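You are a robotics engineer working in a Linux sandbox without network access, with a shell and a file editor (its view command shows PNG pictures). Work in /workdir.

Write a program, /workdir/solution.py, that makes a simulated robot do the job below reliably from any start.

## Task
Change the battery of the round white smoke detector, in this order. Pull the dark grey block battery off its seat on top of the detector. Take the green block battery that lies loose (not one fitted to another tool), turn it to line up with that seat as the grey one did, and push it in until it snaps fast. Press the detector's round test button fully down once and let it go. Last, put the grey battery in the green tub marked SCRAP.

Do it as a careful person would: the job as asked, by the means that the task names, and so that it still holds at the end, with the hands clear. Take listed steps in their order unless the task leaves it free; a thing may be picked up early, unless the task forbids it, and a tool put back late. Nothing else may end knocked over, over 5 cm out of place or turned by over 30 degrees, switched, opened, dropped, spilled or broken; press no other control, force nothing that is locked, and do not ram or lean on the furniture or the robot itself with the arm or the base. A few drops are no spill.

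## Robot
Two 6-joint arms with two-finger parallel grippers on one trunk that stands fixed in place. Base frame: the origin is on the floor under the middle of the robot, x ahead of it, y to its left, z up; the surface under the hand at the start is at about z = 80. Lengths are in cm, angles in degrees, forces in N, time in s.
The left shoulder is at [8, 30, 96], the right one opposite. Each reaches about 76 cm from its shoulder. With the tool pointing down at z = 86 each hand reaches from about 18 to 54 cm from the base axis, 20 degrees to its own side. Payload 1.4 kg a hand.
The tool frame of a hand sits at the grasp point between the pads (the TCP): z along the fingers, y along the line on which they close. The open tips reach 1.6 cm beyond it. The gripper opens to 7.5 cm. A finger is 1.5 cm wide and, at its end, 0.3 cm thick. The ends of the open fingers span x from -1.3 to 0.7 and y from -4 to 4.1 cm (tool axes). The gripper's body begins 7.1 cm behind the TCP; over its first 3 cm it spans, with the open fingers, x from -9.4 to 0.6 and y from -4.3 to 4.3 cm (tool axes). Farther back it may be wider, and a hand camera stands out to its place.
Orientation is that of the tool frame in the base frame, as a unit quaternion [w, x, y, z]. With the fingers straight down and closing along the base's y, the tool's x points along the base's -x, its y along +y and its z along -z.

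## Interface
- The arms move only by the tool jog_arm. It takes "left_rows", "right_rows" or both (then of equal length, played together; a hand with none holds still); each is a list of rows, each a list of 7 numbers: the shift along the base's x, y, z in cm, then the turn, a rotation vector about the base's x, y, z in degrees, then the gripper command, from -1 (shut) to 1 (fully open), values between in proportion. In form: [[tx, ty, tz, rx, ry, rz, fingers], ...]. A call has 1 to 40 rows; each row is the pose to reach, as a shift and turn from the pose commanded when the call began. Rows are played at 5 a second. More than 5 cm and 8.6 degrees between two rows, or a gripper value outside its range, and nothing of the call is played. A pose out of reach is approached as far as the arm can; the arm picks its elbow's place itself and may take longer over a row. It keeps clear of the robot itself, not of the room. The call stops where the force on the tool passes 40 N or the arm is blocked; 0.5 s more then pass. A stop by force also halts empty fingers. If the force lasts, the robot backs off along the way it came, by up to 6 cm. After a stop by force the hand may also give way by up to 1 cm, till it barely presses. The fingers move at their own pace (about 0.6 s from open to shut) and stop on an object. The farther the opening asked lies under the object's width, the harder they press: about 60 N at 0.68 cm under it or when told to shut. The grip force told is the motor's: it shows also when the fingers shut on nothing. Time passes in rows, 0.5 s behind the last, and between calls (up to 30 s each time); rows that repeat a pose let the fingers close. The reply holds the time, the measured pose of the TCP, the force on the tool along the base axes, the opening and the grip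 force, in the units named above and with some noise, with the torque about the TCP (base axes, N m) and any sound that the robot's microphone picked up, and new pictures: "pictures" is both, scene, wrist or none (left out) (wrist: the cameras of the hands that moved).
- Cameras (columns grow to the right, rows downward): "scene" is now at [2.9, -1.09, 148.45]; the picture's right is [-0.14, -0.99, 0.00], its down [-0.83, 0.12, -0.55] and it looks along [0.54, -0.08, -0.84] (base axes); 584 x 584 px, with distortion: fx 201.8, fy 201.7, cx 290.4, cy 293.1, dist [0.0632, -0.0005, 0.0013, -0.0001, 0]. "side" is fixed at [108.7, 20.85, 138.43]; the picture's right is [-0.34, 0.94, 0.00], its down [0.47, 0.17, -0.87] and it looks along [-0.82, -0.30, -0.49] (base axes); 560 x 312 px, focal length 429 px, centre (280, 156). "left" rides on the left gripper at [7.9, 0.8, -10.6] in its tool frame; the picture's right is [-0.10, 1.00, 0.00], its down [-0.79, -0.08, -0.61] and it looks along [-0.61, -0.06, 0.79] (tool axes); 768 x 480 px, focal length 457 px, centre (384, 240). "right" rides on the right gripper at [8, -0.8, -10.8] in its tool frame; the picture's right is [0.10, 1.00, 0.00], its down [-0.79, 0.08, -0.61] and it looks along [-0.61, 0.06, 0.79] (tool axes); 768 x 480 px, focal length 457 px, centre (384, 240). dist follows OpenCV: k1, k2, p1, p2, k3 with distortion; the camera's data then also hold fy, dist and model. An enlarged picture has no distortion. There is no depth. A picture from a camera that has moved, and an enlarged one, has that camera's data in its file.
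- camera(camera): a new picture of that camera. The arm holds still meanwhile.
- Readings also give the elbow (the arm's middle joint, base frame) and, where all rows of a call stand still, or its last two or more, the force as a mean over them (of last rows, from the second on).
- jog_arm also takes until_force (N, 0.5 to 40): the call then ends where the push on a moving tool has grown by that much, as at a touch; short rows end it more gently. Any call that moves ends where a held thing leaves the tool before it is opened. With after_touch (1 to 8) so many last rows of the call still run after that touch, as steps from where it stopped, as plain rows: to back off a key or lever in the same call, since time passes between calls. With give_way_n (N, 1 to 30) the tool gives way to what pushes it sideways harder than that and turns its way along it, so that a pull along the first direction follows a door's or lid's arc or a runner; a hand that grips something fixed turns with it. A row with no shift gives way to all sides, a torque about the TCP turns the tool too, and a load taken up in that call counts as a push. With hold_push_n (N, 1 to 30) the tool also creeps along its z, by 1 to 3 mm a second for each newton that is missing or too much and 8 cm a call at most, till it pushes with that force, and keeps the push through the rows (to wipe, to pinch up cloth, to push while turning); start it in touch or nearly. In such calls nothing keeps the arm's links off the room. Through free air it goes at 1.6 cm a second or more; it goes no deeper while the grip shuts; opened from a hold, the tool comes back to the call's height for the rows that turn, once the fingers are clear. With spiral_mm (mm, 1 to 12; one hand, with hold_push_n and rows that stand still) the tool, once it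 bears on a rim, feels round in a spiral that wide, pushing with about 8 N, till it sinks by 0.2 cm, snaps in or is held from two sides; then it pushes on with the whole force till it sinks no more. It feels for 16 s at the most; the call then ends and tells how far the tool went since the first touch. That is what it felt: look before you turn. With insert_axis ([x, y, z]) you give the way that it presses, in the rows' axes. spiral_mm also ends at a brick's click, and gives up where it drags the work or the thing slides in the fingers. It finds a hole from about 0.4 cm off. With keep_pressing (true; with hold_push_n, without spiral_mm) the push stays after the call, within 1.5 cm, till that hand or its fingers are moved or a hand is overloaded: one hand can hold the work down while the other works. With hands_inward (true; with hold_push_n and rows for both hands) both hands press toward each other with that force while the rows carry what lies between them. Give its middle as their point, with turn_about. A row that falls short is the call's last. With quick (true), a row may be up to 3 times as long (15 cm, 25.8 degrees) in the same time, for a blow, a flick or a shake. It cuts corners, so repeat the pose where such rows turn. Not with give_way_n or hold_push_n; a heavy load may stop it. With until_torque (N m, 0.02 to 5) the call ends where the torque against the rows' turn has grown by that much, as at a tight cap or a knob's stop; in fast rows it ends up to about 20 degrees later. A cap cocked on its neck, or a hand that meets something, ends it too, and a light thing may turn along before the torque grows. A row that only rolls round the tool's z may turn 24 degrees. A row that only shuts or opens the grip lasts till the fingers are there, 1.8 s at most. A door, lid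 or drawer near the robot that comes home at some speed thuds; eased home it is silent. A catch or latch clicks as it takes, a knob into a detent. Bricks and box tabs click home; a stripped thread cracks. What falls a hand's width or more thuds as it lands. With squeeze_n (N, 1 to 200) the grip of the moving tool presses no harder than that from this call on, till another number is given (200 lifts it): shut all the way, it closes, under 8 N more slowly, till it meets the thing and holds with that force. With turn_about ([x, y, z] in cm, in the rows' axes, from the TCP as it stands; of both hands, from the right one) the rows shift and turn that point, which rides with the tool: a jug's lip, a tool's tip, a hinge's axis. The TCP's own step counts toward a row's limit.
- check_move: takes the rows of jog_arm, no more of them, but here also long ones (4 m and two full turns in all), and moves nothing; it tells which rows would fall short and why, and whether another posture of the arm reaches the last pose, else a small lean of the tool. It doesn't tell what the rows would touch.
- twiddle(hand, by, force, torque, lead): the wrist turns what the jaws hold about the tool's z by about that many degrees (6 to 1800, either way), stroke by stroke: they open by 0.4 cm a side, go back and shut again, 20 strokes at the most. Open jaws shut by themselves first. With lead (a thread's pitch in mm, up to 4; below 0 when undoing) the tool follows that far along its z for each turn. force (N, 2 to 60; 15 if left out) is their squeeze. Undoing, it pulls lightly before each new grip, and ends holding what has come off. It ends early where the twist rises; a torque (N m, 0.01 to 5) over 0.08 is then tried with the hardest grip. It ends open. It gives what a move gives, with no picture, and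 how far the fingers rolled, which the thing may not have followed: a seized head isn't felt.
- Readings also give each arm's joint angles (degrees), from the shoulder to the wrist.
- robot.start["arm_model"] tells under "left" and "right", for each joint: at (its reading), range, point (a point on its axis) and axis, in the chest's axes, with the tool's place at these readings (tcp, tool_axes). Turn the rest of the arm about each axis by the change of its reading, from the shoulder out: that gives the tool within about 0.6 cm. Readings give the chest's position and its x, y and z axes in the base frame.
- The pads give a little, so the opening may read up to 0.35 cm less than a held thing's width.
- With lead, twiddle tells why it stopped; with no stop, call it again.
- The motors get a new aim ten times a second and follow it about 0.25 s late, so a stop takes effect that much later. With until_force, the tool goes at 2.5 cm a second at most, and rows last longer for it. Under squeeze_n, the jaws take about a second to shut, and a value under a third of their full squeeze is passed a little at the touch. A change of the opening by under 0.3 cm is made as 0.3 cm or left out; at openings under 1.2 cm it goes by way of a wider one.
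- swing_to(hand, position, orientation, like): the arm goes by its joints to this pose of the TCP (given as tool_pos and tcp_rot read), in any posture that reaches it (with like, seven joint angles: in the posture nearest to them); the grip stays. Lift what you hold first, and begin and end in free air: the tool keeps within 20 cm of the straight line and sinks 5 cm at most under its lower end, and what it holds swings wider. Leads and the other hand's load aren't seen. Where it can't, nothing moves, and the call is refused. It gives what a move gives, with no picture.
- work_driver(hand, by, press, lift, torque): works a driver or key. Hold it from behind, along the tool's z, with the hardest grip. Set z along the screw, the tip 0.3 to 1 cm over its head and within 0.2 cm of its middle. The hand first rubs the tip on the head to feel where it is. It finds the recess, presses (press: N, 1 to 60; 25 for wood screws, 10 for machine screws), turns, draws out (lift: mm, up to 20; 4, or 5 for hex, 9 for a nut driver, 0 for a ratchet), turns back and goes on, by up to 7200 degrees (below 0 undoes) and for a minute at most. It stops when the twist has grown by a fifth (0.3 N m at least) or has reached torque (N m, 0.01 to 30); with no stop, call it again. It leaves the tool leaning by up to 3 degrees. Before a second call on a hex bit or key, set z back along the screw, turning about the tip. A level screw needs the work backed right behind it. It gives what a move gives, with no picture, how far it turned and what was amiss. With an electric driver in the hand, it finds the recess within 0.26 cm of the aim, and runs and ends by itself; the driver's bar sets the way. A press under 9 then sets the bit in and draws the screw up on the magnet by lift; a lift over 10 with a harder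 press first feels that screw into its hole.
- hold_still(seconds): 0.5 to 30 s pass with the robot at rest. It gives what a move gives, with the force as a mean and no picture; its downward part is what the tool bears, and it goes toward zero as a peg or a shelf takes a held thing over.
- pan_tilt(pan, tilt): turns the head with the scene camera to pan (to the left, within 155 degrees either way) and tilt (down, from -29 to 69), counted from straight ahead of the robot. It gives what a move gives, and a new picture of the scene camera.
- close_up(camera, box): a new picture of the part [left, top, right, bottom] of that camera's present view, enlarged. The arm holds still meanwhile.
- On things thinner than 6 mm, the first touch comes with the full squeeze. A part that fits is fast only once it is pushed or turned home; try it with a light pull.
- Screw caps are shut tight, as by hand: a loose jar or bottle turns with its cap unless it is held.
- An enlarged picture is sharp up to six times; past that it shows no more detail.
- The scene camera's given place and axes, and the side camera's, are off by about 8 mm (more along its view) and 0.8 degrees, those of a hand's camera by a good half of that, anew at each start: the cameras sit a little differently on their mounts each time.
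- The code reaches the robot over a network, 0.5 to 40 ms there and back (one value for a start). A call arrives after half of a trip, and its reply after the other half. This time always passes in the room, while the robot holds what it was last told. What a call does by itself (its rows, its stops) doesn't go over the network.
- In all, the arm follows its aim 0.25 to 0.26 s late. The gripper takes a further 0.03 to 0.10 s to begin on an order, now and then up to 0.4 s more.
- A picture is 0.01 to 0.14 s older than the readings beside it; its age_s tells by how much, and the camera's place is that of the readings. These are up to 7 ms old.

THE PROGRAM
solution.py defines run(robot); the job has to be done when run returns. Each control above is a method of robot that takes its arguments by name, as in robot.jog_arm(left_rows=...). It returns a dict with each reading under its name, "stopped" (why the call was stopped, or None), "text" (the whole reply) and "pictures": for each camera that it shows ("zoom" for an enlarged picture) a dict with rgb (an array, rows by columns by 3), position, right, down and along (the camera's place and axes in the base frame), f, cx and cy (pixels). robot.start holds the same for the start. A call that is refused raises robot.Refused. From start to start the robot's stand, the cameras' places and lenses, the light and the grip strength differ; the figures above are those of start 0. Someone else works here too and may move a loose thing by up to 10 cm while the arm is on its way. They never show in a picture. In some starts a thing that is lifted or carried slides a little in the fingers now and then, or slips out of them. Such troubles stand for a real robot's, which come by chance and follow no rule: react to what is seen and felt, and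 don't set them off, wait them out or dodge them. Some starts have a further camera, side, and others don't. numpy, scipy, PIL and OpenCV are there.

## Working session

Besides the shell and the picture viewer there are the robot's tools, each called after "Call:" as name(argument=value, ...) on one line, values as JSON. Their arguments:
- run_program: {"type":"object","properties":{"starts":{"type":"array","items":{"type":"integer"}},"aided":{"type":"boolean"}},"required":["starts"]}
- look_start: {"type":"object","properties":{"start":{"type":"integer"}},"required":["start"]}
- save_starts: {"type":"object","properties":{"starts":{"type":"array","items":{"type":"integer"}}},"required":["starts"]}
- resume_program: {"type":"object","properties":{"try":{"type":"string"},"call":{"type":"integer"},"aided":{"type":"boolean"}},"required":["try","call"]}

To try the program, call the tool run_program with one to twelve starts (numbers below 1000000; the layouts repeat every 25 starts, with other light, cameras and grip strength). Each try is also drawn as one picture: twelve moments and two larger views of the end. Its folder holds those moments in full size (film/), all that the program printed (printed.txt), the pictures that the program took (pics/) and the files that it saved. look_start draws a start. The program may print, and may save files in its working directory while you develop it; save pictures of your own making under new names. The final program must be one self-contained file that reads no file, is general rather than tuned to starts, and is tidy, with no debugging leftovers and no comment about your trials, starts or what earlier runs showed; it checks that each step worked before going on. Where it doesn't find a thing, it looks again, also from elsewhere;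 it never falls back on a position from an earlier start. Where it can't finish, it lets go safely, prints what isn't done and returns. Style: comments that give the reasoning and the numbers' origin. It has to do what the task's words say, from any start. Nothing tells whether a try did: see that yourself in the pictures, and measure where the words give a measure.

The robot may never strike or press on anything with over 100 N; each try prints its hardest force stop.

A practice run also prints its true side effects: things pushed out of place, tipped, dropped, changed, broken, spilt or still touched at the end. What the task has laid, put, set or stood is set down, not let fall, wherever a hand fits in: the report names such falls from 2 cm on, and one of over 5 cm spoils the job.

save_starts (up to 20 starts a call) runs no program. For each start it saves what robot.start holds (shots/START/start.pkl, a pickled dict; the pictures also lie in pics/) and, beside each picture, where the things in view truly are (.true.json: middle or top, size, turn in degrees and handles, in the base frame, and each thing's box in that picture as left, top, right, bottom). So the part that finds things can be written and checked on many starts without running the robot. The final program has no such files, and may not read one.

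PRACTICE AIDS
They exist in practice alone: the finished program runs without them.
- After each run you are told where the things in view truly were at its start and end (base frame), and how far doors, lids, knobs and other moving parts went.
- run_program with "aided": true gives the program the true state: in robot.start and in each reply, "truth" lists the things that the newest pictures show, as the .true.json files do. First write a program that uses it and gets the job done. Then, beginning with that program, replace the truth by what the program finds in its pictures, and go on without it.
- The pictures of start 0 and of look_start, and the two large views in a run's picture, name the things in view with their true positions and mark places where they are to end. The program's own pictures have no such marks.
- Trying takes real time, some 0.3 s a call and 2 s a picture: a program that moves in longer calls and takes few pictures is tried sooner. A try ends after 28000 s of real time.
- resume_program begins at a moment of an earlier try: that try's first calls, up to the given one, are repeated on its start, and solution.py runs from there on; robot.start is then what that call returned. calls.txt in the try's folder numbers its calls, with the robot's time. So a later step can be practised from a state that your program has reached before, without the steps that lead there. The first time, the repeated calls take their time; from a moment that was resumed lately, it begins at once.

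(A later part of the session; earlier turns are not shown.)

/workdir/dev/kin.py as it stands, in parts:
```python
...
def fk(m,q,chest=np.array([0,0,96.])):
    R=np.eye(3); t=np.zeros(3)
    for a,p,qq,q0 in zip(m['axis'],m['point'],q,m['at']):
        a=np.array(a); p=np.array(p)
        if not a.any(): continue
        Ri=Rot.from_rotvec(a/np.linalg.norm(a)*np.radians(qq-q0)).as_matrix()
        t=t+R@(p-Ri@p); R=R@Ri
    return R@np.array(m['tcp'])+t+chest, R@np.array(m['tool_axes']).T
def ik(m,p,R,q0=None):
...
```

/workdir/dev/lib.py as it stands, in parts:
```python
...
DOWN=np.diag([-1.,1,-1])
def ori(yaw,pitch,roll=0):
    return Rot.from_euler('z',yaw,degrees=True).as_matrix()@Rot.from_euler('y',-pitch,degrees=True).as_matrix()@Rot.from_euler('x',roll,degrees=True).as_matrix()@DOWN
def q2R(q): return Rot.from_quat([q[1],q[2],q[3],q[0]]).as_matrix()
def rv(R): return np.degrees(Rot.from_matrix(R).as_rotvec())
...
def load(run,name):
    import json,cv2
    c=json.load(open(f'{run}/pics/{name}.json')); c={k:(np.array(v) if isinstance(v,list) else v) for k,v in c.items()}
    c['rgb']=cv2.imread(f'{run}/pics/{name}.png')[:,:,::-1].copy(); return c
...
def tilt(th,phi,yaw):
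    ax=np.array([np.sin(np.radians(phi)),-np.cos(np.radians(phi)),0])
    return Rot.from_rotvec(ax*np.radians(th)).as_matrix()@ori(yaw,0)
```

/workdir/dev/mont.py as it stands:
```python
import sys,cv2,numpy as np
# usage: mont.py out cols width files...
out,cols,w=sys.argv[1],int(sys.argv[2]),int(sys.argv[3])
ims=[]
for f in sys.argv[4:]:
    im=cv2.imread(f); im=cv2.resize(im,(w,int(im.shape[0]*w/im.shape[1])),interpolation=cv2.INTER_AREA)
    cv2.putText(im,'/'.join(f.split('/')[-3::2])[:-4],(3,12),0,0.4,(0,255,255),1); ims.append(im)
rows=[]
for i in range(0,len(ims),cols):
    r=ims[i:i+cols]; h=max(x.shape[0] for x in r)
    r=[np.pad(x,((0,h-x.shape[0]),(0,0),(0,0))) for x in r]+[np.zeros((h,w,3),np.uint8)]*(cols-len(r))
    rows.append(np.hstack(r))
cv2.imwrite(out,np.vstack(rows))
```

View /workdir/view/a.png

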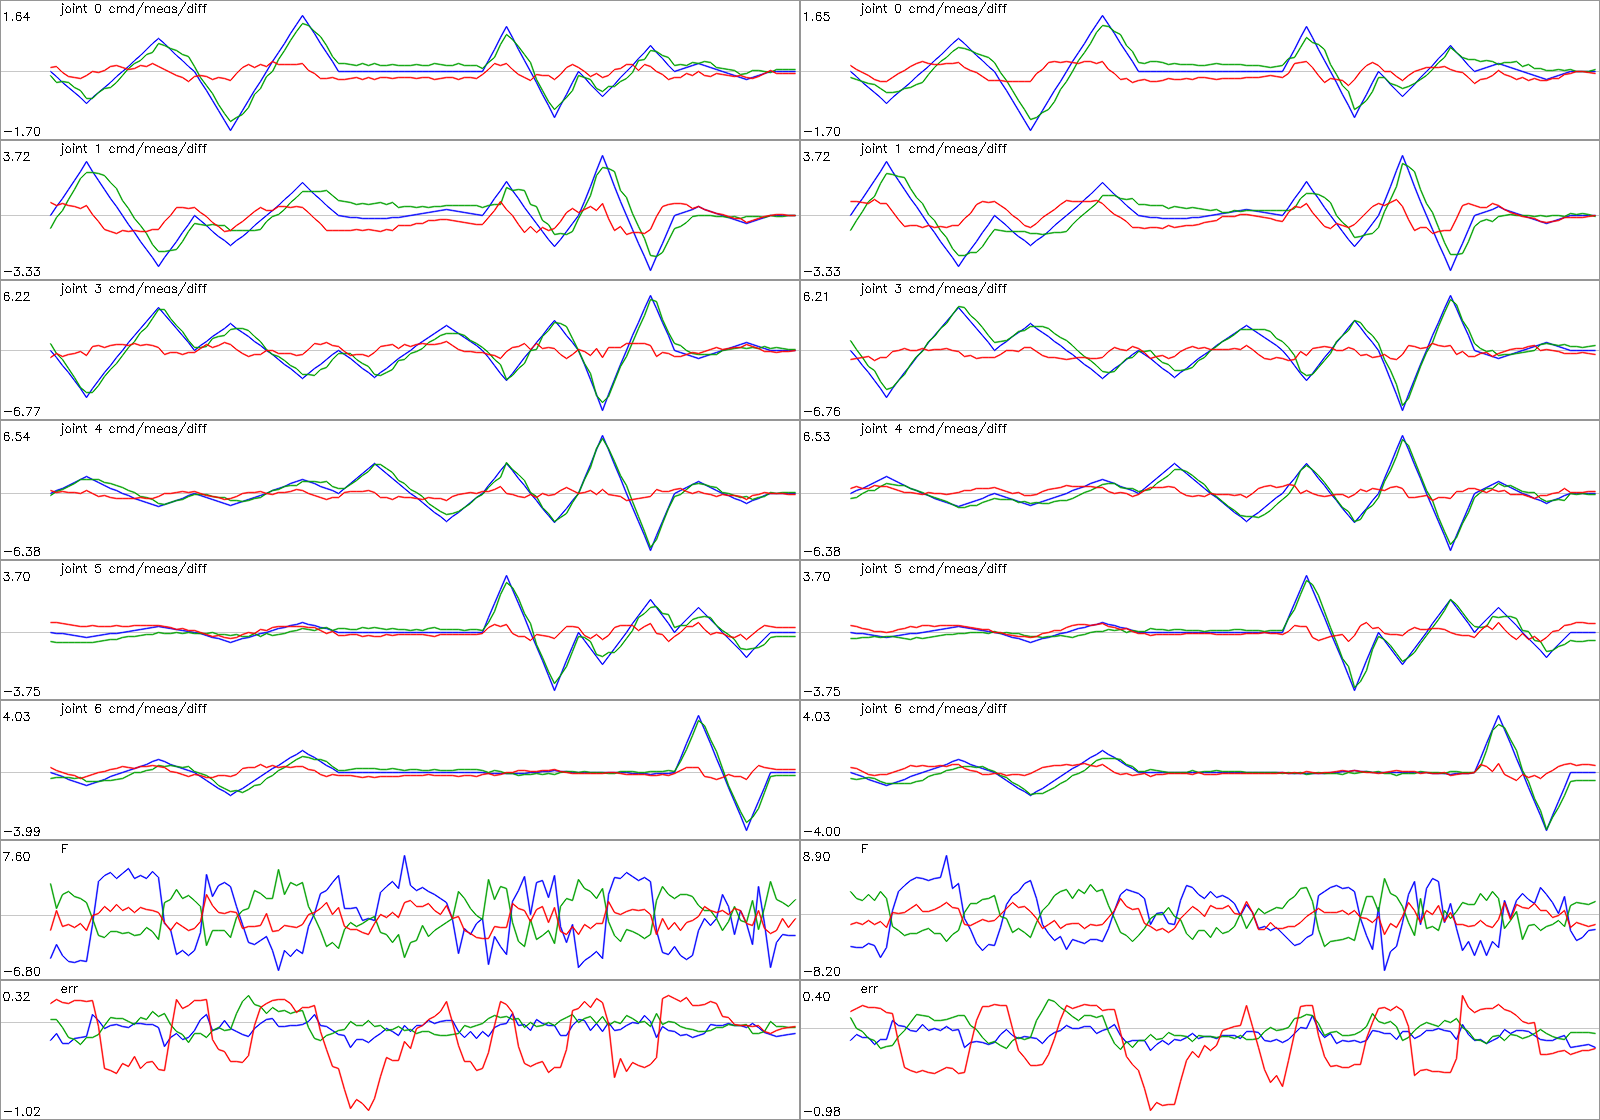

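```bash
cd /workdir/dev; cat >> kin.py <<'EOF'
def jac(m,q):
    p,R=fk(m,q); J=[]
    for j in (0,1,3,4,5,6):
        dq=np.zeros(7); dq[j]=1e-3
        p2,R2=fk(m,np.array(q)+dq)
        J.append(np.r_[(p2-p)/100,Rot.from_matrix(R2@R.T).as_rotvec()]/np.radians(1e-3))
    return np.array(J).T
EOF
cat > ana2.py <<'EOF'
from kin import *; from plot import *; from lib import q2R
import glob
np.set_printoptions(precision=3,suppress=True)
for f in sorted(glob.glob('../runs/*/log.pkl'))[-2:]:
    M,log=pickle.load(open(f,'rb')); m=M['left']; log=log[1:]
    idx=[0,1,3,4,5,6]
    qc=np.array([ik(m,p,R)[0] for t,p,R,r in log]); q=np.array([ik(m,np.array(r['left_tool_pos']),q2R(r['left_tcp_rot']))[0] for t,p,R,r in log])
    tau=np.array([jac(m,qq).T@np.r_[l[3]['left_contact_force'],l[3]['left_moment']] for qq,l in zip(q,log)])
    e=np.radians(q-qc)[:,idx]
    for j in range(6):
        k=np.polyfit(e[:,j],tau[:,j],1); print(j,k,np.corrcoef(e[:,j],tau[:,j])[0,1],np.degrees(e[:,j].std()),tau[:,j].std())
EOF
python3 ana2.py
```

```text
0 [64.141 -0.055] 0.5370687060823132 0.1524592200749257 0.3177884428907542
1 [-37.045   0.302] -0.5590992970191176 0.5909472173142589 0.6833956316801283
2 [137.62    0.264] 0.8169692704780989 0.4925338021464157 1.4480695352775317
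3 [-142.291    0.424] -0.7684623924492202 0.3411017738045444 1.1023377924792819
4 [-2.848 -0.018] -0.14186250049224708 0.30646157972211807 0.10737616013198571
5 [12.081  0.001] 0.4357180664513263 0.2564649895603081 0.12410746709970477
0 [63.565 -0.016] 0.5631508159247731 0.1948646583296797 0.3838846895546166
1 [-35.976   0.164] -0.5314780050277732 0.5826286817701823 0.6883242807207982
2 [134.112  -0.565] 0.8088117588842614 0.4918200096900937 1.42332067149688
3 [-106.086   -0.283] -0.7148397128213884 0.40969946548255415 1.0611875772802024
4 [-6.263 -0.039] -0.25820763800284297 0.2932472530118455 0.12414731763452468
5 [10.729  0.024] 0.43240397556915433 0.26658496989612174 0.1154418505716692
```

```bash
cd /workdir; cat > solution.py <<'EOF'
import sys; sys.path.insert(0,'/workdir/dev')
from lib import *
def run(robot):
    log=[]
    s=robot.start
    P={h:(np.array(s[h+'_tool_pos']),q2R(s[h+'_tcp_rot'])) for h in ('left','right')}
    def go(h,pt,Rt,hold=2,tag=''):
        p,R=P[h]
        d=np.array(pt)-p; w=rv(Rt@R.T)
        n=int(max(1,np.ceil(np.linalg.norm(d)/2.5),np.ceil(np.linalg.norm(w)/6)))
        rows=[[*(d*k/n),*(w*k/n),-1] for k in range(1,n+1)]
        r=robot.jog_arm(**{h+'_rows':[[float(v) for v in x] for x in rows+[rows[-1]]*hold]})
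        P[h]=(np.array(pt,float),Rt)
        log.append((h,tag,*P[h],{k:v for k,v in r.items() if k not in('truth','pictures')}))
    for h,c,R0 in (('left',np.array([48,30,82.]),ori(0,25)),('left',np.array([46,30,82.]),ori(0,5)),('right',np.array([41,0,82.]),tilt(35,80,0))):
        go(h,P[h][0]+[0,0,8],P[h][1]); go(h,c+[0,0,10],R0); go(h,c+[0,0,1],R0)
        for v in list(range(0,7))+list(range(5,-2,-1)):
            go(h,c-[0,0,v],R0,tag='p')
    pickle.dump((s['arm_model'],log),open('log.pkl','wb'))
EOF
```

```text
(no output)
```

Call:
run_program(starts=[0], aided=true)

```text
start 0: the program ran to its end; ended at 66 s after 51 calls; force stops 0; side effects: offcut tub is still touched; picture: runs/009_start0/film.png
truly, at the start (base frame, cm): smoke detector middle [50.0, 10.0, 81.5], turned 0.0 degrees; smoke detector test button middle [50.0, 7.8, 83.4], slid to -0.0 (shut 0.0, open 0.4); grey block battery middle [50.0, 12.0, 83.9], turned 0.0 degrees; green offcut tub middle [52.0, -18.0, 83.5], turned -90.0 degrees; green block battery middle [50.0, 23.0, 80.8], turned 0.0 degrees; pipe offcut middle [49.2, -21.0, 81.1], turned -81.0 degrees; pipe offcut middle [52.2, -20.9, 81.1], turned -63.0 degrees; pipe offcut middle [49.2, -14.0, 81.1], turned -90.0 degrees; pipe offcut middle [52.2, -13.9, 81.1], turned -72.0 degrees; pipe offcut middle [55.2, -13.9, 81.1], turned -54.0 degrees; oak moulding middle [67.0, -39.0, 84.0], turned -90.0 degrees; fixing batten middle [68.0, 37.0, 82.2], turned -90.0 degrees; skirting sample middle [67.5, -16.0, 85.9], turned -90.0 degrees; stud offcut middle [68.0, 12.0, 83.1], turned -90.0 degrees; claw hammer middle [80.8, 31.3, 81.6], turned -90.0 degrees; dowel joint block middle [81.0, -20.0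, 82.0], turned -90.0 degrees
truly, at the end (base frame, cm): smoke detector middle [50.0, 10.0, 81.5], turned 0.0 degrees; smoke detector test button middle [50.0, 7.8, 83.4], slid to -0.0 (shut 0.0, open 0.4); grey block battery middle [50.0, 12.0, 83.9], turned 0.0 degrees; green offcut tub middle [52.9, -18.0, 83.5], turned -86.0 degrees; green block battery middle [50.0, 23.0, 80.8], turned 0.0 degrees; pipe offcut middle [49.7, -14.1, 81.2], turned -86.0 degrees; pipe offcut middle [52.7, -13.9, 81.2], turned -68.0 degrees; pipe offcut middle [50.2, -21.2, 81.2], turned -77.0 degrees; fixing batten middle [68.0, 37.0, 82.2], turned -90.0 degrees; middle screw middle [68.0, 37.0, 85.3], slid to -0.0 (shut 0.0, open 2.2); pipe offcut middle [53.2, -20.9, 81.2], turned -59.0 degrees; middle screw head middle [68.0, 37.0, 86.6], turned to -0.0 degrees (shut 0.0, open 360.0); left screw middle [68.0, 47.0, 85.3], slid to -0.0 (shut 0.0, open 2.2); left screw head middle [68.0, 47.0, 86.6], turned to -0.0 degrees (shut 0.0, open 360.0); stud offcut middle [68.0, 12.0, 83.1], turned -90.0 degrees; skirting sample middle [67.5, -16.0, 85.9], turned -90.0 degrees
truly, parts that move: smoke detector test button slides from 0 (shut) to 4 (open) mm: -0 at the start, -0 to -0 on the way, -0 at the end; drill driver chuck turns from 0 (shut) to 360 (open) degrees: -0 at the start, -0 to -0 on the way, -0 at the end; glue gun switch turns from -8 (shut) to 8 (open) degrees: -8 at the start, -8 to -8 on the way, -8 at the end; middle screw slides from 0 (shut) to 22 (open) mm: -0 at the start, -0 to -0 on the way, -0 at the end; middle screw head turns from 0 (shut) to 360 (open) degrees: -0 at the start, -0 to -0 on the way, -0 at the end; left screw slides from 0 (shut) to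 22 (open) mm: -0 at the start, -0 to -0 on the way, -0 at the end; left screw head turns from 0 (shut) to 360 (open) degrees: -0 at the start, -0 to -0 on the way, -0 at the end
```

```bash
cd /workdir/dev; cat > ana3.py <<'EOF'
from kin import *; from lib import q2R
import glob
np.set_printoptions(precision=1,suppress=True,linewidth=200)
f=sorted(glob.glob('../runs/*/log.pkl'))[-1]
M,log=pickle.load(open(f,'rb')); idx=[0,1,3,4,5,6]
for h,t,p,R,r in log:
    if t!='p': continue
    m=M[h]; qc=ik(m,p,R)[0]; q=ik(m,np.array(r[h+'_tool_pos']),q2R(r[h+'_tcp_rot']))[0]
    J=jac(m,q); F=np.array(r[h+'_contact_force'])
    tip=1.6*q2R(r[h+'_tcp_rot'])[:,2]
    print(h[0],p[2],np.array(r[h+'_tool_pos'])+tip,'F',F,'dq',(q-qc)[idx],'tau',J.T@np.r_[F,np.cross(tip/100,F)],r['stopped'] or '')
EOF
python3 ana3.py
```

```text
l 82.0 [48.8 30.  81.1] F [-1.3  0.1  0.8] dq [ 0.1 -0.7 -0.4  0.8  0.2 -0.2] tau [-0.  -0.1  0.3  0.3  0.  -0. ] 
l 81.0 [48.9 30.  80.4] F [-0.1  0.1  5. ] dq [ 0.1 -1.  -0.5  0.9  0.2 -0.2] tau [-0.  -2.  -1.4 -0.3  0.  -0. ] 
l 80.0 [48.9 30.  80.3] F [-2.9 -0.9 10.1] dq [ 0.1 -2.1 -1.1  2.7  0.2 -0.2] tau [ 0.4 -3.7 -1.7  0.  -0.2  0. ] 
l 79.0 [48.9 30.  80.2] F [-3.9 -0.5 14.9] dq [ 0.1 -3.4 -1.7  4.6  0.2 -0.2] tau [ 0.2 -5.5 -2.7 -0.1 -0.1  0. ] 
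l 78.0 [48.9 30.  80.1] F [-7.5 -1.2 21. ] dq [ 0.1 -4.7 -2.1  6.1  0.2 -0.2] tau [ 0.5 -7.4 -3.   0.4 -0.2  0. ] 
l 77.0 [48.9 30.  80.1] F [-8.   0.6 26.2] dq [ 0.1 -6.1 -2.5  7.9  0.2 -0.2] tau [-0.3 -9.4 -4.2  0.1  0.1 -0. ] 
l 76.0 [48.8 30.  79.7] F [-11.4  -1.   30.2] dq [ 0.1 -7.2 -2.5  9.3  0.2 -0.2] tau [  0.4 -10.5  -3.9   0.7  -0.2   0. ] 
l 77.0 [48.9 30.1 80.1] F [-9.7 -1.  26.9] dq [-0.  -6.1 -2.4  7.7  0.1 -0.2] tau [ 0.4 -9.5 -3.8  0.5 -0.2  0. ] 
l 78.0 [48.9 30.  80.2] F [-7.2  0.7 20.7] dq [ 0.  -4.8 -2.   6.   0.1 -0.2] tau [-0.3 -7.3 -3.   0.3  0.1 -0. ] 
l 79.0 [48.9 30.  80.2] F [-5.1  0.  14.7] dq [ 0.  -3.6 -1.4  4.2  0.1 -0.2] tau [-0.  -5.2 -2.2  0.2  0.  -0. ] 
l 80.0 [48.9 30.  80.3] F [-5.2  0.1  9.6] dq [ 0.1 -2.3 -0.8  2.3  0.1 -0.2] tau [-0.  -3.1 -0.7  0.6  0.  -0. ] 
l 81.0 [48.9 30.  80.4] F [-4.1 -0.5  3.1] dq [ 0.1 -1.1 -0.1  0.5  0.1 -0.1] tau [ 0.2 -0.6  0.7  0.8 -0.1  0. ] 
l 82.0 [48.5 30.  80.4] F [-3.3 -0.3 -0.1] dq [ 0.1 -0.1  0.4 -0.1  0.1 -0.1] tau [ 0.1  0.6  1.3  0.8 -0.1  0. ] 
l 83.0 [48.3 30.  81. ] F [ 0.3 -0.5 -1.9] dq [ 0.1  0.6  0.4 -0.1  0.2 -0.1] tau [ 0.2  0.7  0.4  0.  -0.1  0. ] 
l 82.0 [46.4 30.  80.9] F [-0.4  0.4  0.8] dq [ 0.  -0.4 -0.5  0.5 -0.  -0.1] tau [-0.2 -0.2 -0.   0.1  0.1 -0. ] 
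l 81.0 [46.4 29.9 80. ] F [ 0.7 -0.2  3.1] dq [ 0.1 -0.5 -0.6  0.5  0.  -0. ] tau [ 0.1 -1.3 -0.9 -0.1 -0.   0. ] 
l 80.0 [46.5 29.9 79.9] F [2.3 0.4 7.6] dq [ 0.1 -1.4 -1.5  2.2  0.  -0. ] tau [-0.2 -3.3 -2.4 -0.5  0.1 -0. ] 
l 79.0 [46.5 30.  79.9] F [ 4.4  0.  11.2] dq [-0.  -2.3 -2.1  3.8 -0.  -0.1] tau [ 0.  -5.  -4.  -0.9  0.  -0. ] 
l 78.0 [46.5 30.  79.8] F [ 3.3  0.5 15.9] dq [ 0.1 -3.5 -2.5  5.3  0.  -0.1] tau [-0.2 -6.7 -4.6 -0.6  0.1 -0. ] 
l 77.0 [46.5 30.  79.7] F [ 1.3  0.1 20.4] dq [-0.  -4.5 -3.   6.8 -0.  -0.1] tau [-0.  -8.1 -4.8  0.   0.  -0. ] 
l 76.0 [46.5 30.  79.7] F [-1.   0.4 23.6] dq [-0.  -5.7 -3.4  8.3 -0.  -0. ] tau [-0.2 -8.9 -4.6  0.7  0.1 -0. ] 
l 77.0 [46.5 30.  79.7] F [ 0.4 -0.2 20. ] dq [ 0.  -4.5 -3.   6.8 -0.  -0.1] tau [ 0.1 -7.8 -4.4  0.3 -0.   0. ] 
l 78.0 [46.5 30.  79.8] F [ 3.  -0.6 16. ] dq [ 0.  -3.6 -2.2  5.  -0.  -0.1] tau [ 0.2 -6.6 -4.5 -0.5 -0.1  0. ] 
l 79.0 [46.5 30.  79.8] F [ 2.5 -0.1 11.1] dq [-0.  -2.6 -1.7  3.4 -0.  -0.1] tau [ 0.  -4.7 -3.3 -0.5 -0.   0. ] 
l 80.0 [46.5 29.9 79.9] F [-2.   0.2  5. ] dq [ 0.1 -1.6 -1.1  1.9  0.  -0. ] tau [-0.1 -1.6 -0.3  0.6  0.  -0. ] 
l 81.0 [46.5 30.  80. ] F [-0.5  0.4  2.5] dq [ 0.  -0.7 -0.3  0.2 -0.  -0.1] tau [-0.2 -0.9 -0.4  0.2  0.1 -0. ] 
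l 82.0 [45.8 30.  80.1] F [-2.4  0.  -1. ] dq [ 0.   0.2  0.4  0.  -0.  -0.1] tau [ 0.   0.8  1.1  0.6 -0.   0. ] 
l 83.0 [45.7 30.  80.6] F [ 0.3  0.3 -2.1] dq [ 0.1  1.   0.4 -0.2  0.  -0.1] tau [-0.1  0.7  0.3 -0.1  0.1 -0. ] 
r 82.0 [41.7  1.  81.5] F [-0.2 -0.2  1.8] dq [ 0.  -0.8 -0.6  0.3  0.6  0.1] tau [-0.  -0.8 -0.4 -0.1 -0.2  0. ] 
r 81.0 [42.   1.4 81. ] F [-0.6 -0.1  2.4] dq [ 0.1 -1.3 -0.8 -0.3  0.2  0.1] tau [ 0.2 -1.  -0.5 -0.  -0.3  0.1] 
r 80.0 [42.1  1.4 80.9] F [-1.2 -0.4  7.8] dq [ 0.1 -2.3 -1.1  0.9  0.2  0.2] tau [ 0.2 -3.3 -1.7 -0.2 -0.8  0.2] 
r 79.0 [42.6  1.7 80.9] F [-2.  -1.6 10.5] dq [ 0.1 -3.3 -1.3  0.4  0.1  0.3] tau [ 0.  -4.4 -2.1 -0.2 -1.   0.2] 
r 78.0 [43.2  2.1 80.9] F [-4.6 -2.8 14.2] dq [ 0.1 -4.4 -1.7 -0.1  0.1  0.3] tau [ 0.4 -5.7 -2.2  0.  -1.5  0.3] 
r 77.0 [43.9  2.5 81. ] F [-6.4 -3.5 17.6] dq [ 0.1 -5.4 -1.9 -0.7 -0.1  0.3] tau [ 0.8 -7.1 -2.7  0.  -2.   0.4] 
r 76.0 [44.8  3.  81.1] F [-6.2 -2.9 19.3] dq [ 0.1 -6.1 -2.5 -1.8 -0.4  0.3] tau [ 0.9 -8.2 -3.5 -0.4 -2.1  0.5] 
r 77.0 [44.8  3.  81.2] F [-3.2 -0.9 14.6] dq [-0.  -4.8 -2.4 -3.2 -0.4  0.3] tau [ 0.7 -6.5 -3.3 -0.7 -1.6  0.4] 
r 78.0 [44.7  3.  81.3] F [-0.9 -0.2 10.8] dq [ 0.1 -3.6 -2.2 -4.5 -0.3  0.2] tau [ 0.2 -5.  -3.  -0.8 -1.   0.3] 
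r 79.0 [44.6  2.9 81.3] F [0.8 1.3 6.6] dq [ 0.  -2.3 -2.  -5.5 -0.3  0. ] tau [ 0.2 -3.3 -2.5 -0.9 -0.6  0.2] 
r 80.0 [43.7  2.5 81.2] F [2.5 2.  4.4] dq [ 0.1 -1.4 -1.7 -4.2 -0.4 -0.2] tau [-0.1 -2.5 -2.4 -1.  -0.3  0.2] 
r 81.0 [42.8  1.9 81.1] F [2.  1.2 3.4] dq [ 0.  -0.7 -1.1 -3.  -0.4 -0.1] tau [-0.2 -1.9 -1.8 -0.8 -0.2  0.1] 
r 82.0 [41.8  1.5 81. ] F [ 3.4  1.7 -1.2] dq [ 0.1  0.2 -0.5 -1.8 -0.4 -0.4] tau [-0.5 -0.  -1.  -0.8  0.3  0. ] 
r 83.0 [41.2  1.1 81.3] F [ 1.5  1.5 -1.9] dq [ 0.1  0.7  0.  -0.9 -0.4 -0.3] tau [ 0.1  0.5 -0.2 -0.3  0.2  0. ] 
```

```bash
cd /workdir; cat > solution.py <<'EOF'
import sys; sys.path.insert(0,'/workdir/dev')
from lib import *
from kin import fk,ik,jac
def run(robot):
    s=robot.start; M=s['arm_model']; idx=[0,1,3,4,5,6]
    P={h:(np.array(s[h+'_tool_pos']),q2R(s[h+'_tcp_rot'])) for h in ('left','right')}
    def go(h,pt,Rt,hold=2,tag='',**kw):
        p,R=P[h]
        d=np.array(pt)-p; w=rv(Rt@R.T)
        n=int(max(1,np.ceil(np.linalg.norm(d)/2.),np.ceil(np.linalg.norm(w)/5)))
        rows=[[*(d*k/n),*(w*k/n),-1] for k in range(1,n+1)]
        r=robot.jog_arm(**{h+'_rows':[[float(v) for v in x] for x in rows+[rows[-1]]*hold]},**kw)
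        P[h]=(np.array(pt,float),Rt)
        return r
    np.set_printoptions(precision=1)
    h='left'; m=M[h]
    go(h,P[h][0]+[0,0,8],P[h][1])
    for c,R0 in ((np.array([48,36,81.3]),tilt(45,-72,5)),(np.array([48,36,81.7]),ori(0,40))):
      for kw in (5,10):
        go(h,c+[0,0,10],R0); go(h,c+[0,0,1],R0); r=go(h,c-[0,0,0.8],R0)
        q0=ik(m,np.array(r[h+'_tool_pos']),q2R(r[h+'_tcp_rot']))[0]; J=jac(m,q0); tip=1.6*R0[:,2]
        K=np.array([80,80,80,kw,kw,kw])
        for f in (3,6,9,12,15,6,0):
            F=np.array([0,0,-f]); q=q0.copy(); q[idx]+=np.degrees(J.T@np.r_[F,np.cross(tip/100,F)]/K)
            r=go(h,*fk(m,q)); Rm=q2R(r[h+'_tcp_rot']); qm=ik(m,np.array(r[h+'_tool_pos']),Rm)[0]
            print(kw,f,np.array(r[h+'_tool_pos'])+1.6*Rm[:,2],rv(Rm@R0.T),'F',r[h+'_contact_force'],'dq',(qm-q)[idx],r['stopped'] or '')
EOF
```

```text
(no output)
```

Call:
run_program(starts=[0], aided=true)

```text
start 0: the program ran to its end; ended at 64 s after 41 calls; force stops 0; side effects: none; picture: runs/010_start0/film.png
truly, at the start (base frame, cm): smoke detector middle [50.0, 10.0, 81.5], turned 0.0 degrees; smoke detector test button middle [50.0, 7.8, 83.4], slid to -0.0 (shut 0.0, open 0.4); grey block battery middle [50.0, 12.0, 83.9], turned 0.0 degrees; green offcut tub middle [52.0, -18.0, 83.5], turned -90.0 degrees; green block battery middle [50.0, 23.0, 80.8], turned 0.0 degrees; pipe offcut middle [49.2, -21.0, 81.1], turned -81.0 degrees; pipe offcut middle [52.2, -20.9, 81.1], turned -63.0 degrees; pipe offcut middle [49.2, -14.0, 81.1], turned -90.0 degrees; pipe offcut middle [52.2, -13.9, 81.1], turned -72.0 degrees; pipe offcut middle [55.2, -13.9, 81.1], turned -54.0 degrees; oak moulding middle [67.0, -39.0, 84.0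], turned -90.0 degrees; fixing batten middle [68.0, 37.0, 82.2], turned -90.0 degrees; skirting sample middle [67.5, -16.0, 85.9], turned -90.0 degrees; stud offcut middle [68.0, 12.0, 83.1], turned -90.0 degrees; claw hammer middle [80.8, 31.3, 81.6], turned -90.0 degrees; dowel joint block middle [81.0, -20.0, 82.0], turned -90.0 degrees
truly, at the end (base frame, cm): smoke detector middle [50.0, 10.0, 81.5], turned 0.0 degrees; smoke detector test button middle [50.0, 7.8, 83.4], slid to -0.0 (shut 0.0, open 0.4); grey block battery middle [50.0, 12.0, 83.9], turned 0.0 degrees; green offcut tub middle [52.0, -18.0, 83.5], turned -90.0 degrees; fixing batten middle [68.8, 37.0, 82.2], turned -90.0 degrees; pipe offcut middle [49.2, -21.0, 81.1], turned -81.0 degrees; pipe offcut middle [52.2, -20.9, 81.1], turned -63.0 degrees; claw hammer middle [80.8, 31.3, 81.6], turned -90.0 degrees; pipe offcut middle [49.2, -14.0, 81.1], turned -90.0 degrees; drill driver chuck middle [83.7, 46.0, 100.7], turned to -0.0 degrees (shut 0.0, open 360.0); pipe offcut middle [52.2, -13.9, 81.1], turned -72.0 degrees; pipe offcut middle [55.2, -13.9, 81.1], turned -54.0 degrees; green block battery middle [50.0, 23.0, 80.8], turned 0.0 degrees; drill driver trigger middle [93.2, 46.0, 95.9], slid to -0.0 (shut 0.0, open 0.8); stud offcut middle [68.0, 12.0, 83.1], turned -90.0 degrees; moisture meter battery middle [93.3, 30.2, 81.3], turned -10.0 degrees
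truly, parts that move: smoke detector test button slides from 0 (shut) to 4 (open) mm: -0 at the start, -0 to -0 on the way, -0 at the end; drill driver chuck turns from 0 (shut) to 360 (open) degrees: -0 at the start, -0 to -0 on the way, -0 at the end; drill driver trigger slides from 0 (shut) to 8 (open) mm: -0 at the start, -0 to -0 on the way, -0 at the end
   7.5 -13.4   3.9] 
5 15 [48.5 35.5 79.3] [ 5.1 -0.1 -1.5] F [-0.3, -3.4, 17.5] dq [  0.8  -4.8  -1.8   9.1 -16.    4.9] 
5 6 [48.5 35.3 79.6] [ 3.9 -0.3 -1.2] F [2.3, 0.3, 9.2] dq [ 0.7 -2.3 -0.7  3.5 -5.1  1.9] 
5 0 [48.4 35.  80. ] [ 1.4 -0.2 -0.7] F [-4.9, -2.3, 1.1] dq [ 0.2 -0.3 -0.2  0.6  0.5 -0.2] 
10 3 [48.6 35.  79.8] [ 1.3 -0.7 -0.4] F [1.3, 1.3, 1.5] dq [ 0.2 -1.  -0.2  0.7 -1.8  0.6] 
10 6 [48.5 35.2 79.7] [ 1.4 -0.6 -0.4] F [1.9, 0.6, 4.7] dq [ 0.  -1.6 -0.8  1.8 -3.6  0.8] 
10 9 [48.5 35.3 79.6] [ 1.7 -0.5 -0.4] F [0.2, -0.5, 8.1] dq [-0.  -2.4 -1.1  2.6 -5.4  1.3] 
10 12 [48.5 35.3 79.5] [ 1.8 -0.5 -0.4] F [-0.4, -1.6, 11.0] dq [-0.1 -3.2 -1.4  3.5 -7.3  1.8] 
10 15 [48.5 35.3 79.4] [ 1.8 -0.5 -0.4] F [-0.5, -0.4, 12.4] dq [-0.  -4.  -1.8  4.3 -9.3  2.4] 
10 6 [48.5 35.2 79.6] [ 1.5 -0.6 -0.4] F [-1.6, -2.2, 5.2] dq [ 0.  -1.5 -0.9  1.8 -3.5  0.9] 
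10 0 [48.5 35.  79.8] [ 0.8 -0.6 -0.1] F [4.0, 1.6, -0.2] dq [-0.  -0.   0.1 -0.1 -0.3  0.2] 
5 3 [49.2 36.  80.6] [ 0.  -0.2  0. ] F [-0.6, 0.1, 2.7] dq [ 0.  -1.  -0.8 -4.  -0.4  0.1] 
5 6 [49.  36.1 80.4] [0.  0.6 0. ] F [0.3, -0.1, 5.9] dq [-0.1 -1.6 -1.9 -7.5 -0.7 -0. ] 
5 9 [48.8 36.  80.3] [-0.1  1.5  0.1] F [3.2, 1.2, 7.1] dq [  0.1  -2.5  -2.9 -10.8  -1.    0.1] 
5 12 [49.9 36.1 81.1] [ 0.2 -1.4 -0.2] F [0.1, -0.4, 0.9] dq [  0.1  -3.5  -3.8 -17.8  -1.6   0. ] stopped in row 4 (left hand): the arm was blocked (hand on something outside); the commanded pose is now the measured one
5 15 [48.  35.9 80.6] [-0.3  3.1 -0.1] F [3.3, 0.7, -0.4] dq [  0.1  -5.4  -4.4 -17.   -1.7  -0.1] 
5 6 [54.  36.8 82.8] [ 1.7 -9.8 -0.1] F [-3.6, 0.2, 2.2] dq [  0.2   0.8  -4.7 -17.6  -0.6   0.1] 
5 0 [59.2 37.5 86.6] [  3.2 -22.   -0.6] F [-3.8, -0.8, 1.1] dq [  0.1   5.2  -6.9 -19.9  -0.8   0.3] 
10 3 [67.2 38.4 89.4] [  5.1 -38.6  -0.9] F [-5.2, -0.8, 3.2] dq [  0.1  10.5 -12.5 -19.9  -0.6   0.6] 
10 6 [65.9 38.2 87. ] [  4.1 -34.   -0.8] F [1.4, 0.5, -0.6] dq [  0.1   9.4 -11.9 -20.1  -0.8   0.6] 
10 9 [64.5 38.  85.5] [  3.7 -30.9  -0.7] F [3.3, 0.1, 0.4] dq [  0.1   7.5 -10.2 -22.2  -0.9   0.6] 
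10 12 [62.8 37.6 84.2] [  3.  -27.3  -0.8] F [3.2, -0.4, 2.6] dq [  0.1   4.9  -8.4 -23.1  -1.1   0.6] 
10 15 [61.5 37.5 83.1] [  2.7 -23.9  -0.6] F [7.4, 1.5, 3.5] dq [  0.1   2.7  -7.9 -23.4  -1.    0.4] 
10 6 [65.2 38.1 86.4] [  4.  -32.5  -0.5] F [-3.3, -0.8, 2.1] dq [  0.1   8.6 -10.4 -19.4  -0.5   0.7] 
10 0 [68.8 38.6 92.1] [  5.7 -43.6  -1.2] F [-5.0, -1.6, 1.1] dq [  0.   12.3 -14.6 -19.4  -0.9   0.8]
```

```bash
cd /workdir; r=$(ls -d runs/* | tail -1); head -14 $r/printed.txt
```

```text
5 3 [48.5 35.2 79.7] [ 1.4 -0.6 -0.4] F [2.2, 1.6, 4.1] dq [ 0.  -0.8 -0.4  1.6 -3.6  0.9] 
5 6 [48.5 35.2 79.6] [ 1.8 -0.5 -0.5] F [0.0, -0.9, 7.5] dq [ 0.1 -1.6 -0.7  3.5 -7.2  1.9] 
5 9 [48.5 35.4 79.5] [ 3.1 -0.1 -0.9] F [-1.6, -1.6, 10.5] dq [ 0.3 -2.4 -1.7  5.9 -9.8  2.9] 
5 12 [48.5 35.4 79.4] [ 3.5 -0.1 -1. ] F [1.4, -0.8, 14.3] dq [  0.4  -3.5  -1.7   7.5 -13.4   3.9] 
5 15 [48.5 35.5 79.3] [ 5.1 -0.1 -1.5] F [-0.3, -3.4, 17.5] dq [  0.8  -4.8  -1.8   9.1 -16.    4.9] 
5 6 [48.5 35.3 79.6] [ 3.9 -0.3 -1.2] F [2.3, 0.3, 9.2] dq [ 0.7 -2.3 -0.7  3.5 -5.1  1.9] 
5 0 [48.4 35.  80. ] [ 1.4 -0.2 -0.7] F [-4.9, -2.3, 1.1] dq [ 0.2 -0.3 -0.2  0.6  0.5 -0.2] 
10 3 [48.6 35.  79.8] [ 1.3 -0.7 -0.4] F [1.3, 1.3, 1.5] dq [ 0.2 -1.  -0.2  0.7 -1.8  0.6] 
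10 6 [48.5 35.2 79.7] [ 1.4 -0.6 -0.4] F [1.9, 0.6, 4.7] dq [ 0.  -1.6 -0.8  1.8 -3.6  0.8] 
10 9 [48.5 35.3 79.6] [ 1.7 -0.5 -0.4] F [0.2, -0.5, 8.1] dq [-0.  -2.4 -1.1  2.6 -5.4  1.3] 
10 12 [48.5 35.3 79.5] [ 1.8 -0.5 -0.4] F [-0.4, -1.6, 11.0] dq [-0.1 -3.2 -1.4  3.5 -7.3  1.8] 
10 15 [48.5 35.3 79.4] [ 1.8 -0.5 -0.4] F [-0.5, -0.4, 12.4] dq [-0.  -4.  -1.8  4.3 -9.3  2.4] 
10 6 [48.5 35.2 79.6] [ 1.5 -0.6 -0.4] F [-1.6, -2.2, 5.2] dq [ 0.  -1.5 -0.9  1.8 -3.5  0.9] 
10 0 [48.5 35.  79.8] [ 0.8 -0.6 -0.1] F [4.0, 1.6, -0.2] dq [-0.  -0.   0.1 -0.1 -0.3  0.2] 
```

```bash
cd /workdir
cat > dev/mot.py <<'EOF'
from lib import *
from kin import fk,ik,jac
IDX=[0,1,3,4,5,6]; K=np.array([80,80,80,10,10,10.])
class Cell:
    def __init__(s,robot):
        s.robot=robot; s.last=robot.start; s.heard=[]
        s.M=robot.start.get('arm_model') or pickle.load(open('/workdir/shots/0/start.pkl','rb'))['arm_model']
        s.L=Arm(s,'left'); s.R=Arm(s,'right')
    def truth(s,name,cam=None):
        t=s.robot.camera(camera=cam)['truth'] if cam else s.last['truth']
        for x in t:
            if x['name']==name: return x
class Arm:
    def __init__(s,c,h):
        s.c=c; s.h=h; s.m=c.M[h]; s.cmd=s.pose(); s.grip=1 if c.last[h+'_finger_force']<5 else -1
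    def pose(s): return np.array(s.c.last[s.h+'_tool_pos']),q2R(s.c.last[s.h+'_tcp_rot'])
    def F(s): return np.array(s.c.last[s.h+'_contact_force'])
    def show(s,tag=''):
        r=s.c.last; h=s.h; p,R=s.pose()
        extra=[l for l in r['text'].split('\n') if not l.startswith(('clock','left_','right_','chest','head','left joints allow','right joints allow'))]
        print(tag,'t',r['clock'],h[0],p,rv(R@DOWN.T).round(1),'F',r[h+'_contact_force'],'w',r[h+'_width'],r['stopped'] or '',extra or '')
    def send(s,pt,Rt,grip=None,step=2.5,hold=1,**kw):
        p,R=s.cmd; d=np.array(pt)-p; w=rv(Rt@R.T)
        if grip is not None: s.grip=grip
        n=int(max(1,np.ceil(np.linalg.norm(d)/step),np.ceil(np.linalg.norm(w)/6)))
        rows=[[*(d*k/n),*(w*k/n),s.grip] for k in range(1,n+1)]
        r=s.c.robot.jog_arm(**{s.h+'_rows':[[float(v) for v in x] for x in rows+[rows[-1]]*hold]},**kw)
        s.c.last=r; s.cmd=(np.array(pt,float),Rt)
        if r['stopped']: s.cmd=s.pose(); print('STOP',r['stopped'])
        return r
    def settle(s,pt,Rt,tol=0.1,n=5,**kw):
        for i in range(n):
            p,R=s.pose(); e=pt-p; E=Rt@R.T
            if np.abs(e).max()<tol and np.linalg.norm(rv(E))<1: break
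            s.send(s.cmd[0]+e,E@s.cmd[1],**kw)
    def shift(s,d,**kw): return s.send(s.cmd[0]+d,s.cmd[1],**kw)
    def push(s,F,at,point=None,**kw):
        q=ik(s.m,*at)[0]; J=jac(s.m,q); lever=1.6*at[1][:,2] if point is None else point
        q[IDX]+=np.degrees(J.T@np.r_[F,np.cross(lever/100,F)]/K)
        return s.send(*fk(s.m,q),**kw)
EOF
cat > solution.py <<'EOF'
import sys; sys.path.insert(0,'/workdir/dev')
from mot import *
def run(robot):
    c=Cell(robot); L,Rr=c.L,c.R
    def side(): robot.close_up(camera='side', box=[250,190,400,300])
    RL=ori(0,25); det=np.array([50,10,83.])
    L.send([42,25,94],RL); L.send(det+[-2,4,7],RL,grip=0.05)
    R=tilt(45,72,-5); p=det+[-3.3,-0.5,0]-1.6*R[:,2]
    Rr.shift([0,0,8],grip=-1); Rr.send(p+[-3,-8,10],R); Rr.send(p+[0,0,2],R); Rr.settle(p+[0,0,1.5],R); Rr.show()
    at=(p-[0,0,0.2],R)
    for f in (3,8,13): Rr.push(np.array([0,0,-f]),at,step=1); Rr.show(f)
    side()
    g=det+[-0.5,1.8,2.0]
    L.send(g+[0,0,2],RL); L.settle(g+[0,0,2],RL); L.settle(g,RL,step=0.7); L.show(); side(); robot.camera(camera='left')
    L.shift([0,0,0],grip=-1,hold=3); L.show(); at=L.pose()
    for f in range(3,15):
        r=L.push(np.array([0,0,f]),at); L.show(f)
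        if 'pop' in r['text']: break
    L.send(g+[0,0,4],RL); side(); robot.camera(camera='left')
    Rr.send(p+[0,0,0.5],R); Rr.send(p+[0,-1,4],R); Rr.send(p+[-5,-20,12],R)
    put=np.array([41,-1,82.0])
    L.send(put+[0,0,6],RL); L.send(put-[0,0,1],RL,step=1);L.show(); L.shift([0,0,0],grip=0.2,hold=2); L.shift([0,0,8])
    g=np.array([49.5,22.8,82.1])
    L.send(g+[0,0,6],RL); L.send(g+[0,0,2],RL); L.settle(g,RL,step=0.7); L.shift([0,0,0],grip=-1,hold=3,pictures='wrist'); L.show()
    L.shift([0,0,6]); L.send(det+[-0.5,1.8,4],RL,pictures='wrist')
    print(c.truth('green block battery'),c.truth('smoke detector'))
EOF
```

```text
(no output)
```

Call:
run_program(starts=[0], aided=true)

```text
start 0: the program ran to its end; ended at 61 s after 48 calls; force stops 0; side effects: new cell is still touched; picture: runs/011_start0/film.png
truly, at the start (base frame, cm): smoke detector middle [50.0, 10.0, 81.5], turned 0.0 degrees; smoke detector test button middle [50.0, 7.8, 83.4], slid to -0.0 (shut 0.0, open 0.4); grey block battery middle [50.0, 12.0, 83.9], turned 0.0 degrees; green offcut tub middle [52.0, -18.0, 83.5], turned -90.0 degrees; green block battery middle [50.0, 23.0, 80.8], turned 0.0 degrees; pipe offcut middle [49.2, -21.0, 81.1], turned -81.0 degrees; pipe offcut middle [52.2, -20.9, 81.1], turned -63.0 degrees; pipe offcut middle [49.2, -14.0, 81.1], turned -90.0 degrees; pipe offcut middle [52.2, -13.9, 81.1], turned -72.0 degrees; pipe offcut middle [55.2, -13.9, 81.1], turned -54.0 degrees; oak moulding middle [67.0, -39.0, 84.0], turned -90.0 degrees; fixing batten middle [68.0, 37.0, 82.2], turned -90.0 degrees; skirting sample middle [67.5, -16.0, 85.9], turned -90.0 degrees; stud offcut middle [68.0, 12.0, 83.1], turned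 -90.0 degrees; claw hammer middle [80.8, 31.3, 81.6], turned -90.0 degrees; dowel joint block middle [81.0, -20.0, 82.0], turned -90.0 degrees
truly, at the end (base frame, cm): smoke detector middle [50.1, 10.1, 81.5], turned 0.0 degrees; smoke detector test button middle [50.1, 7.9, 83.4], slid to -0.0 (shut 0.0, open 0.4); grey block battery middle [42.0, -1.4, 80.8], turned 2.0 degrees; green offcut tub middle [52.0, -18.0, 83.5], turned -90.0 degrees; green block battery middle [49.9, 12.2, 85.8], turned 3.0 degrees; pipe offcut middle [49.2, -14.0, 81.1], turned -90.0 degrees; pipe offcut middle [52.2, -13.9, 81.1], turned -72.0 degrees; pipe offcut middle [49.2, -21.0, 81.1], turned -81.0 degrees; proud nail middle [68.0, 12.0, 87.3], slid to 0.0 (shut 0.0, open 1.6); stud offcut middle [68.0, 12.0, 83.1], turned -90.0 degrees; pipe offcut middle [55.2, -13.9, 81.1], turned -54.0 degrees; pipe offcut middle [52.2, -20.9, 81.1], turned -63.0 degrees; sunk screw head middle [68.0, 27.0, 84.4], turned to -0.0 degrees (shut 0.0, open 360.0); skirting sample middle [67.5, -16.0, 85.9], turned -90.0 degrees; middle screw head middle [68.0, 37.0, 86.6], turned to -0.0 degrees (shut 0.0, open 360.0); middle screw middle [68.0, 37.0, 85.3], slid to -0.0 (shut 0.0, open 2.2)
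truly, parts that move: smoke detector test button slides from 0 (shut) to 4 (open) mm: -0 at the start, -0 to -0 on the way, -0 at the end; proud nail slides from 0 (shut) to 16 (open) mm: 0 at the start, 0 to 0 on the way, 0 at the end; sunk screw head turns from 0 (shut) to 360 (open) degrees: -0 at the start, -0 to -0 on the way, -0 at the end; middle screw slides from 0 (shut) to 22 (open) mm: -0 at the start, -0 to -0 on the way, -0 at the end; middle screw head turns from 0 (shut) to 360 (open) degrees: -0 at the start, -0 to -0 on the way, -0 at the end
 t 15.1 r [46.19  8.38 85.24] [ 43.  -11.6  -5.1] F [-1.1, -1.4, -2.0] w 0.0  
3 t 16.9 r [46.31  8.39 84.91] [ 43.4 -12.   -4.8] F [0.4, 0.1, 6.4] w 0.0  
8 t 18.4 r [46.3   8.29 84.67] [ 43.1 -11.9  -4.9] F [-1.2, -0.9, 11.4] w 0.0  
13 t 20.0 r [46.11  8.29 84.48] [ 43.2 -11.5  -5.1] F [-0.6, -1.1, 14.7] w 0.0  
 t 27.3 l [49.48 11.82 84.95] [  0.  -25.1  -0.1] F [-4.5, 2.2, 0.6] w 3.89  
 t 28.9 l [49.49 11.85 84.95] [  0.  -25.1  -0.3] F [-3.3, 1.0, 1.9] w 2.52  
3 t 29.9 l [49.53 11.84 85.07] [  0.1 -25.3  -0.3] F [-1.6, -0.3, -2.6] w 2.52  
4 t 30.8 l [49.55 11.84 85.11] [  0.1 -25.3  -0.5] F [2.5, -1.6, -2.1] w 2.52  
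5 t 31.8 l [49.56 11.88 85.1 ] [  0.1 -25.3  -0.5] F [-5.1, 1.1, -4.8] w 2.52  
6 t 32.8 l [49.55 11.81 85.15] [  0.1 -25.4  -0.5] F [-0.2, -0.3, -5.7] w 2.52  
7 t 33.7 l [49.62 11.93 85.17] [  0.2 -25.4  -0.5] F [0.0, -0.7, -5.8] w 2.52  
8 t 34.7 l [49.61 11.91 85.19] [  0.2 -25.4  -0.5] F [-4.6, 1.6, -8.5] w 2.52  
9 t 35.6 l [51.6  11.06 87.82] [ -2.2 -31.    0.2] F [-1.8, 0.3, -3.8] w 2.52  ['heard: pop']
STOP stopped in row 7 (left hand): the held thing left the tool; the commanded pose is now the measured one
 t 46.5 l [41.3  -1.22 83.87] [ -0.8 -25.7  -0.1] F [0.9, -0.4, 1.1] w 0.0 stopped in row 7 (left hand): the held thing left the tool; the commanded pose is now the measured one ['stopped in row 7 (left hand): the held thing left the tool; the commanded pose is now the measured one']
 t 57.7 l [49.44 22.81 82.04] [ -0.1 -25.    0. ] F [0.6, 0.2, 2.0] w 2.52  
{'name': 'green block battery', 'centre': [49.9, 12.2, 85.8], 'size': [4.6, 2.6, 1.7], 'yaw': 3.0, 'tilt': 0, 'foot_top_z': [85.0, 86.7]} {'name': 'smoke detector', 'centre': [50.1, 10.1, 81.5], 'size': [11.0, 11.0, 3.0], 'yaw': 0.0, 'tilt': 0, 'foot_top_z': [80.0, 83.0]}
```

```bash
cd /workdir; r=$(ls -d runs/* | tail -1); tail -1 $r/calls.txt; python3 dev/mont.py view/a.png 4 450 $(ls $r/pics/*{left,right,zoom}.png | grep -v 000_ | sort | tail -9)
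```

```text
48 60.8 s jog_arm
```

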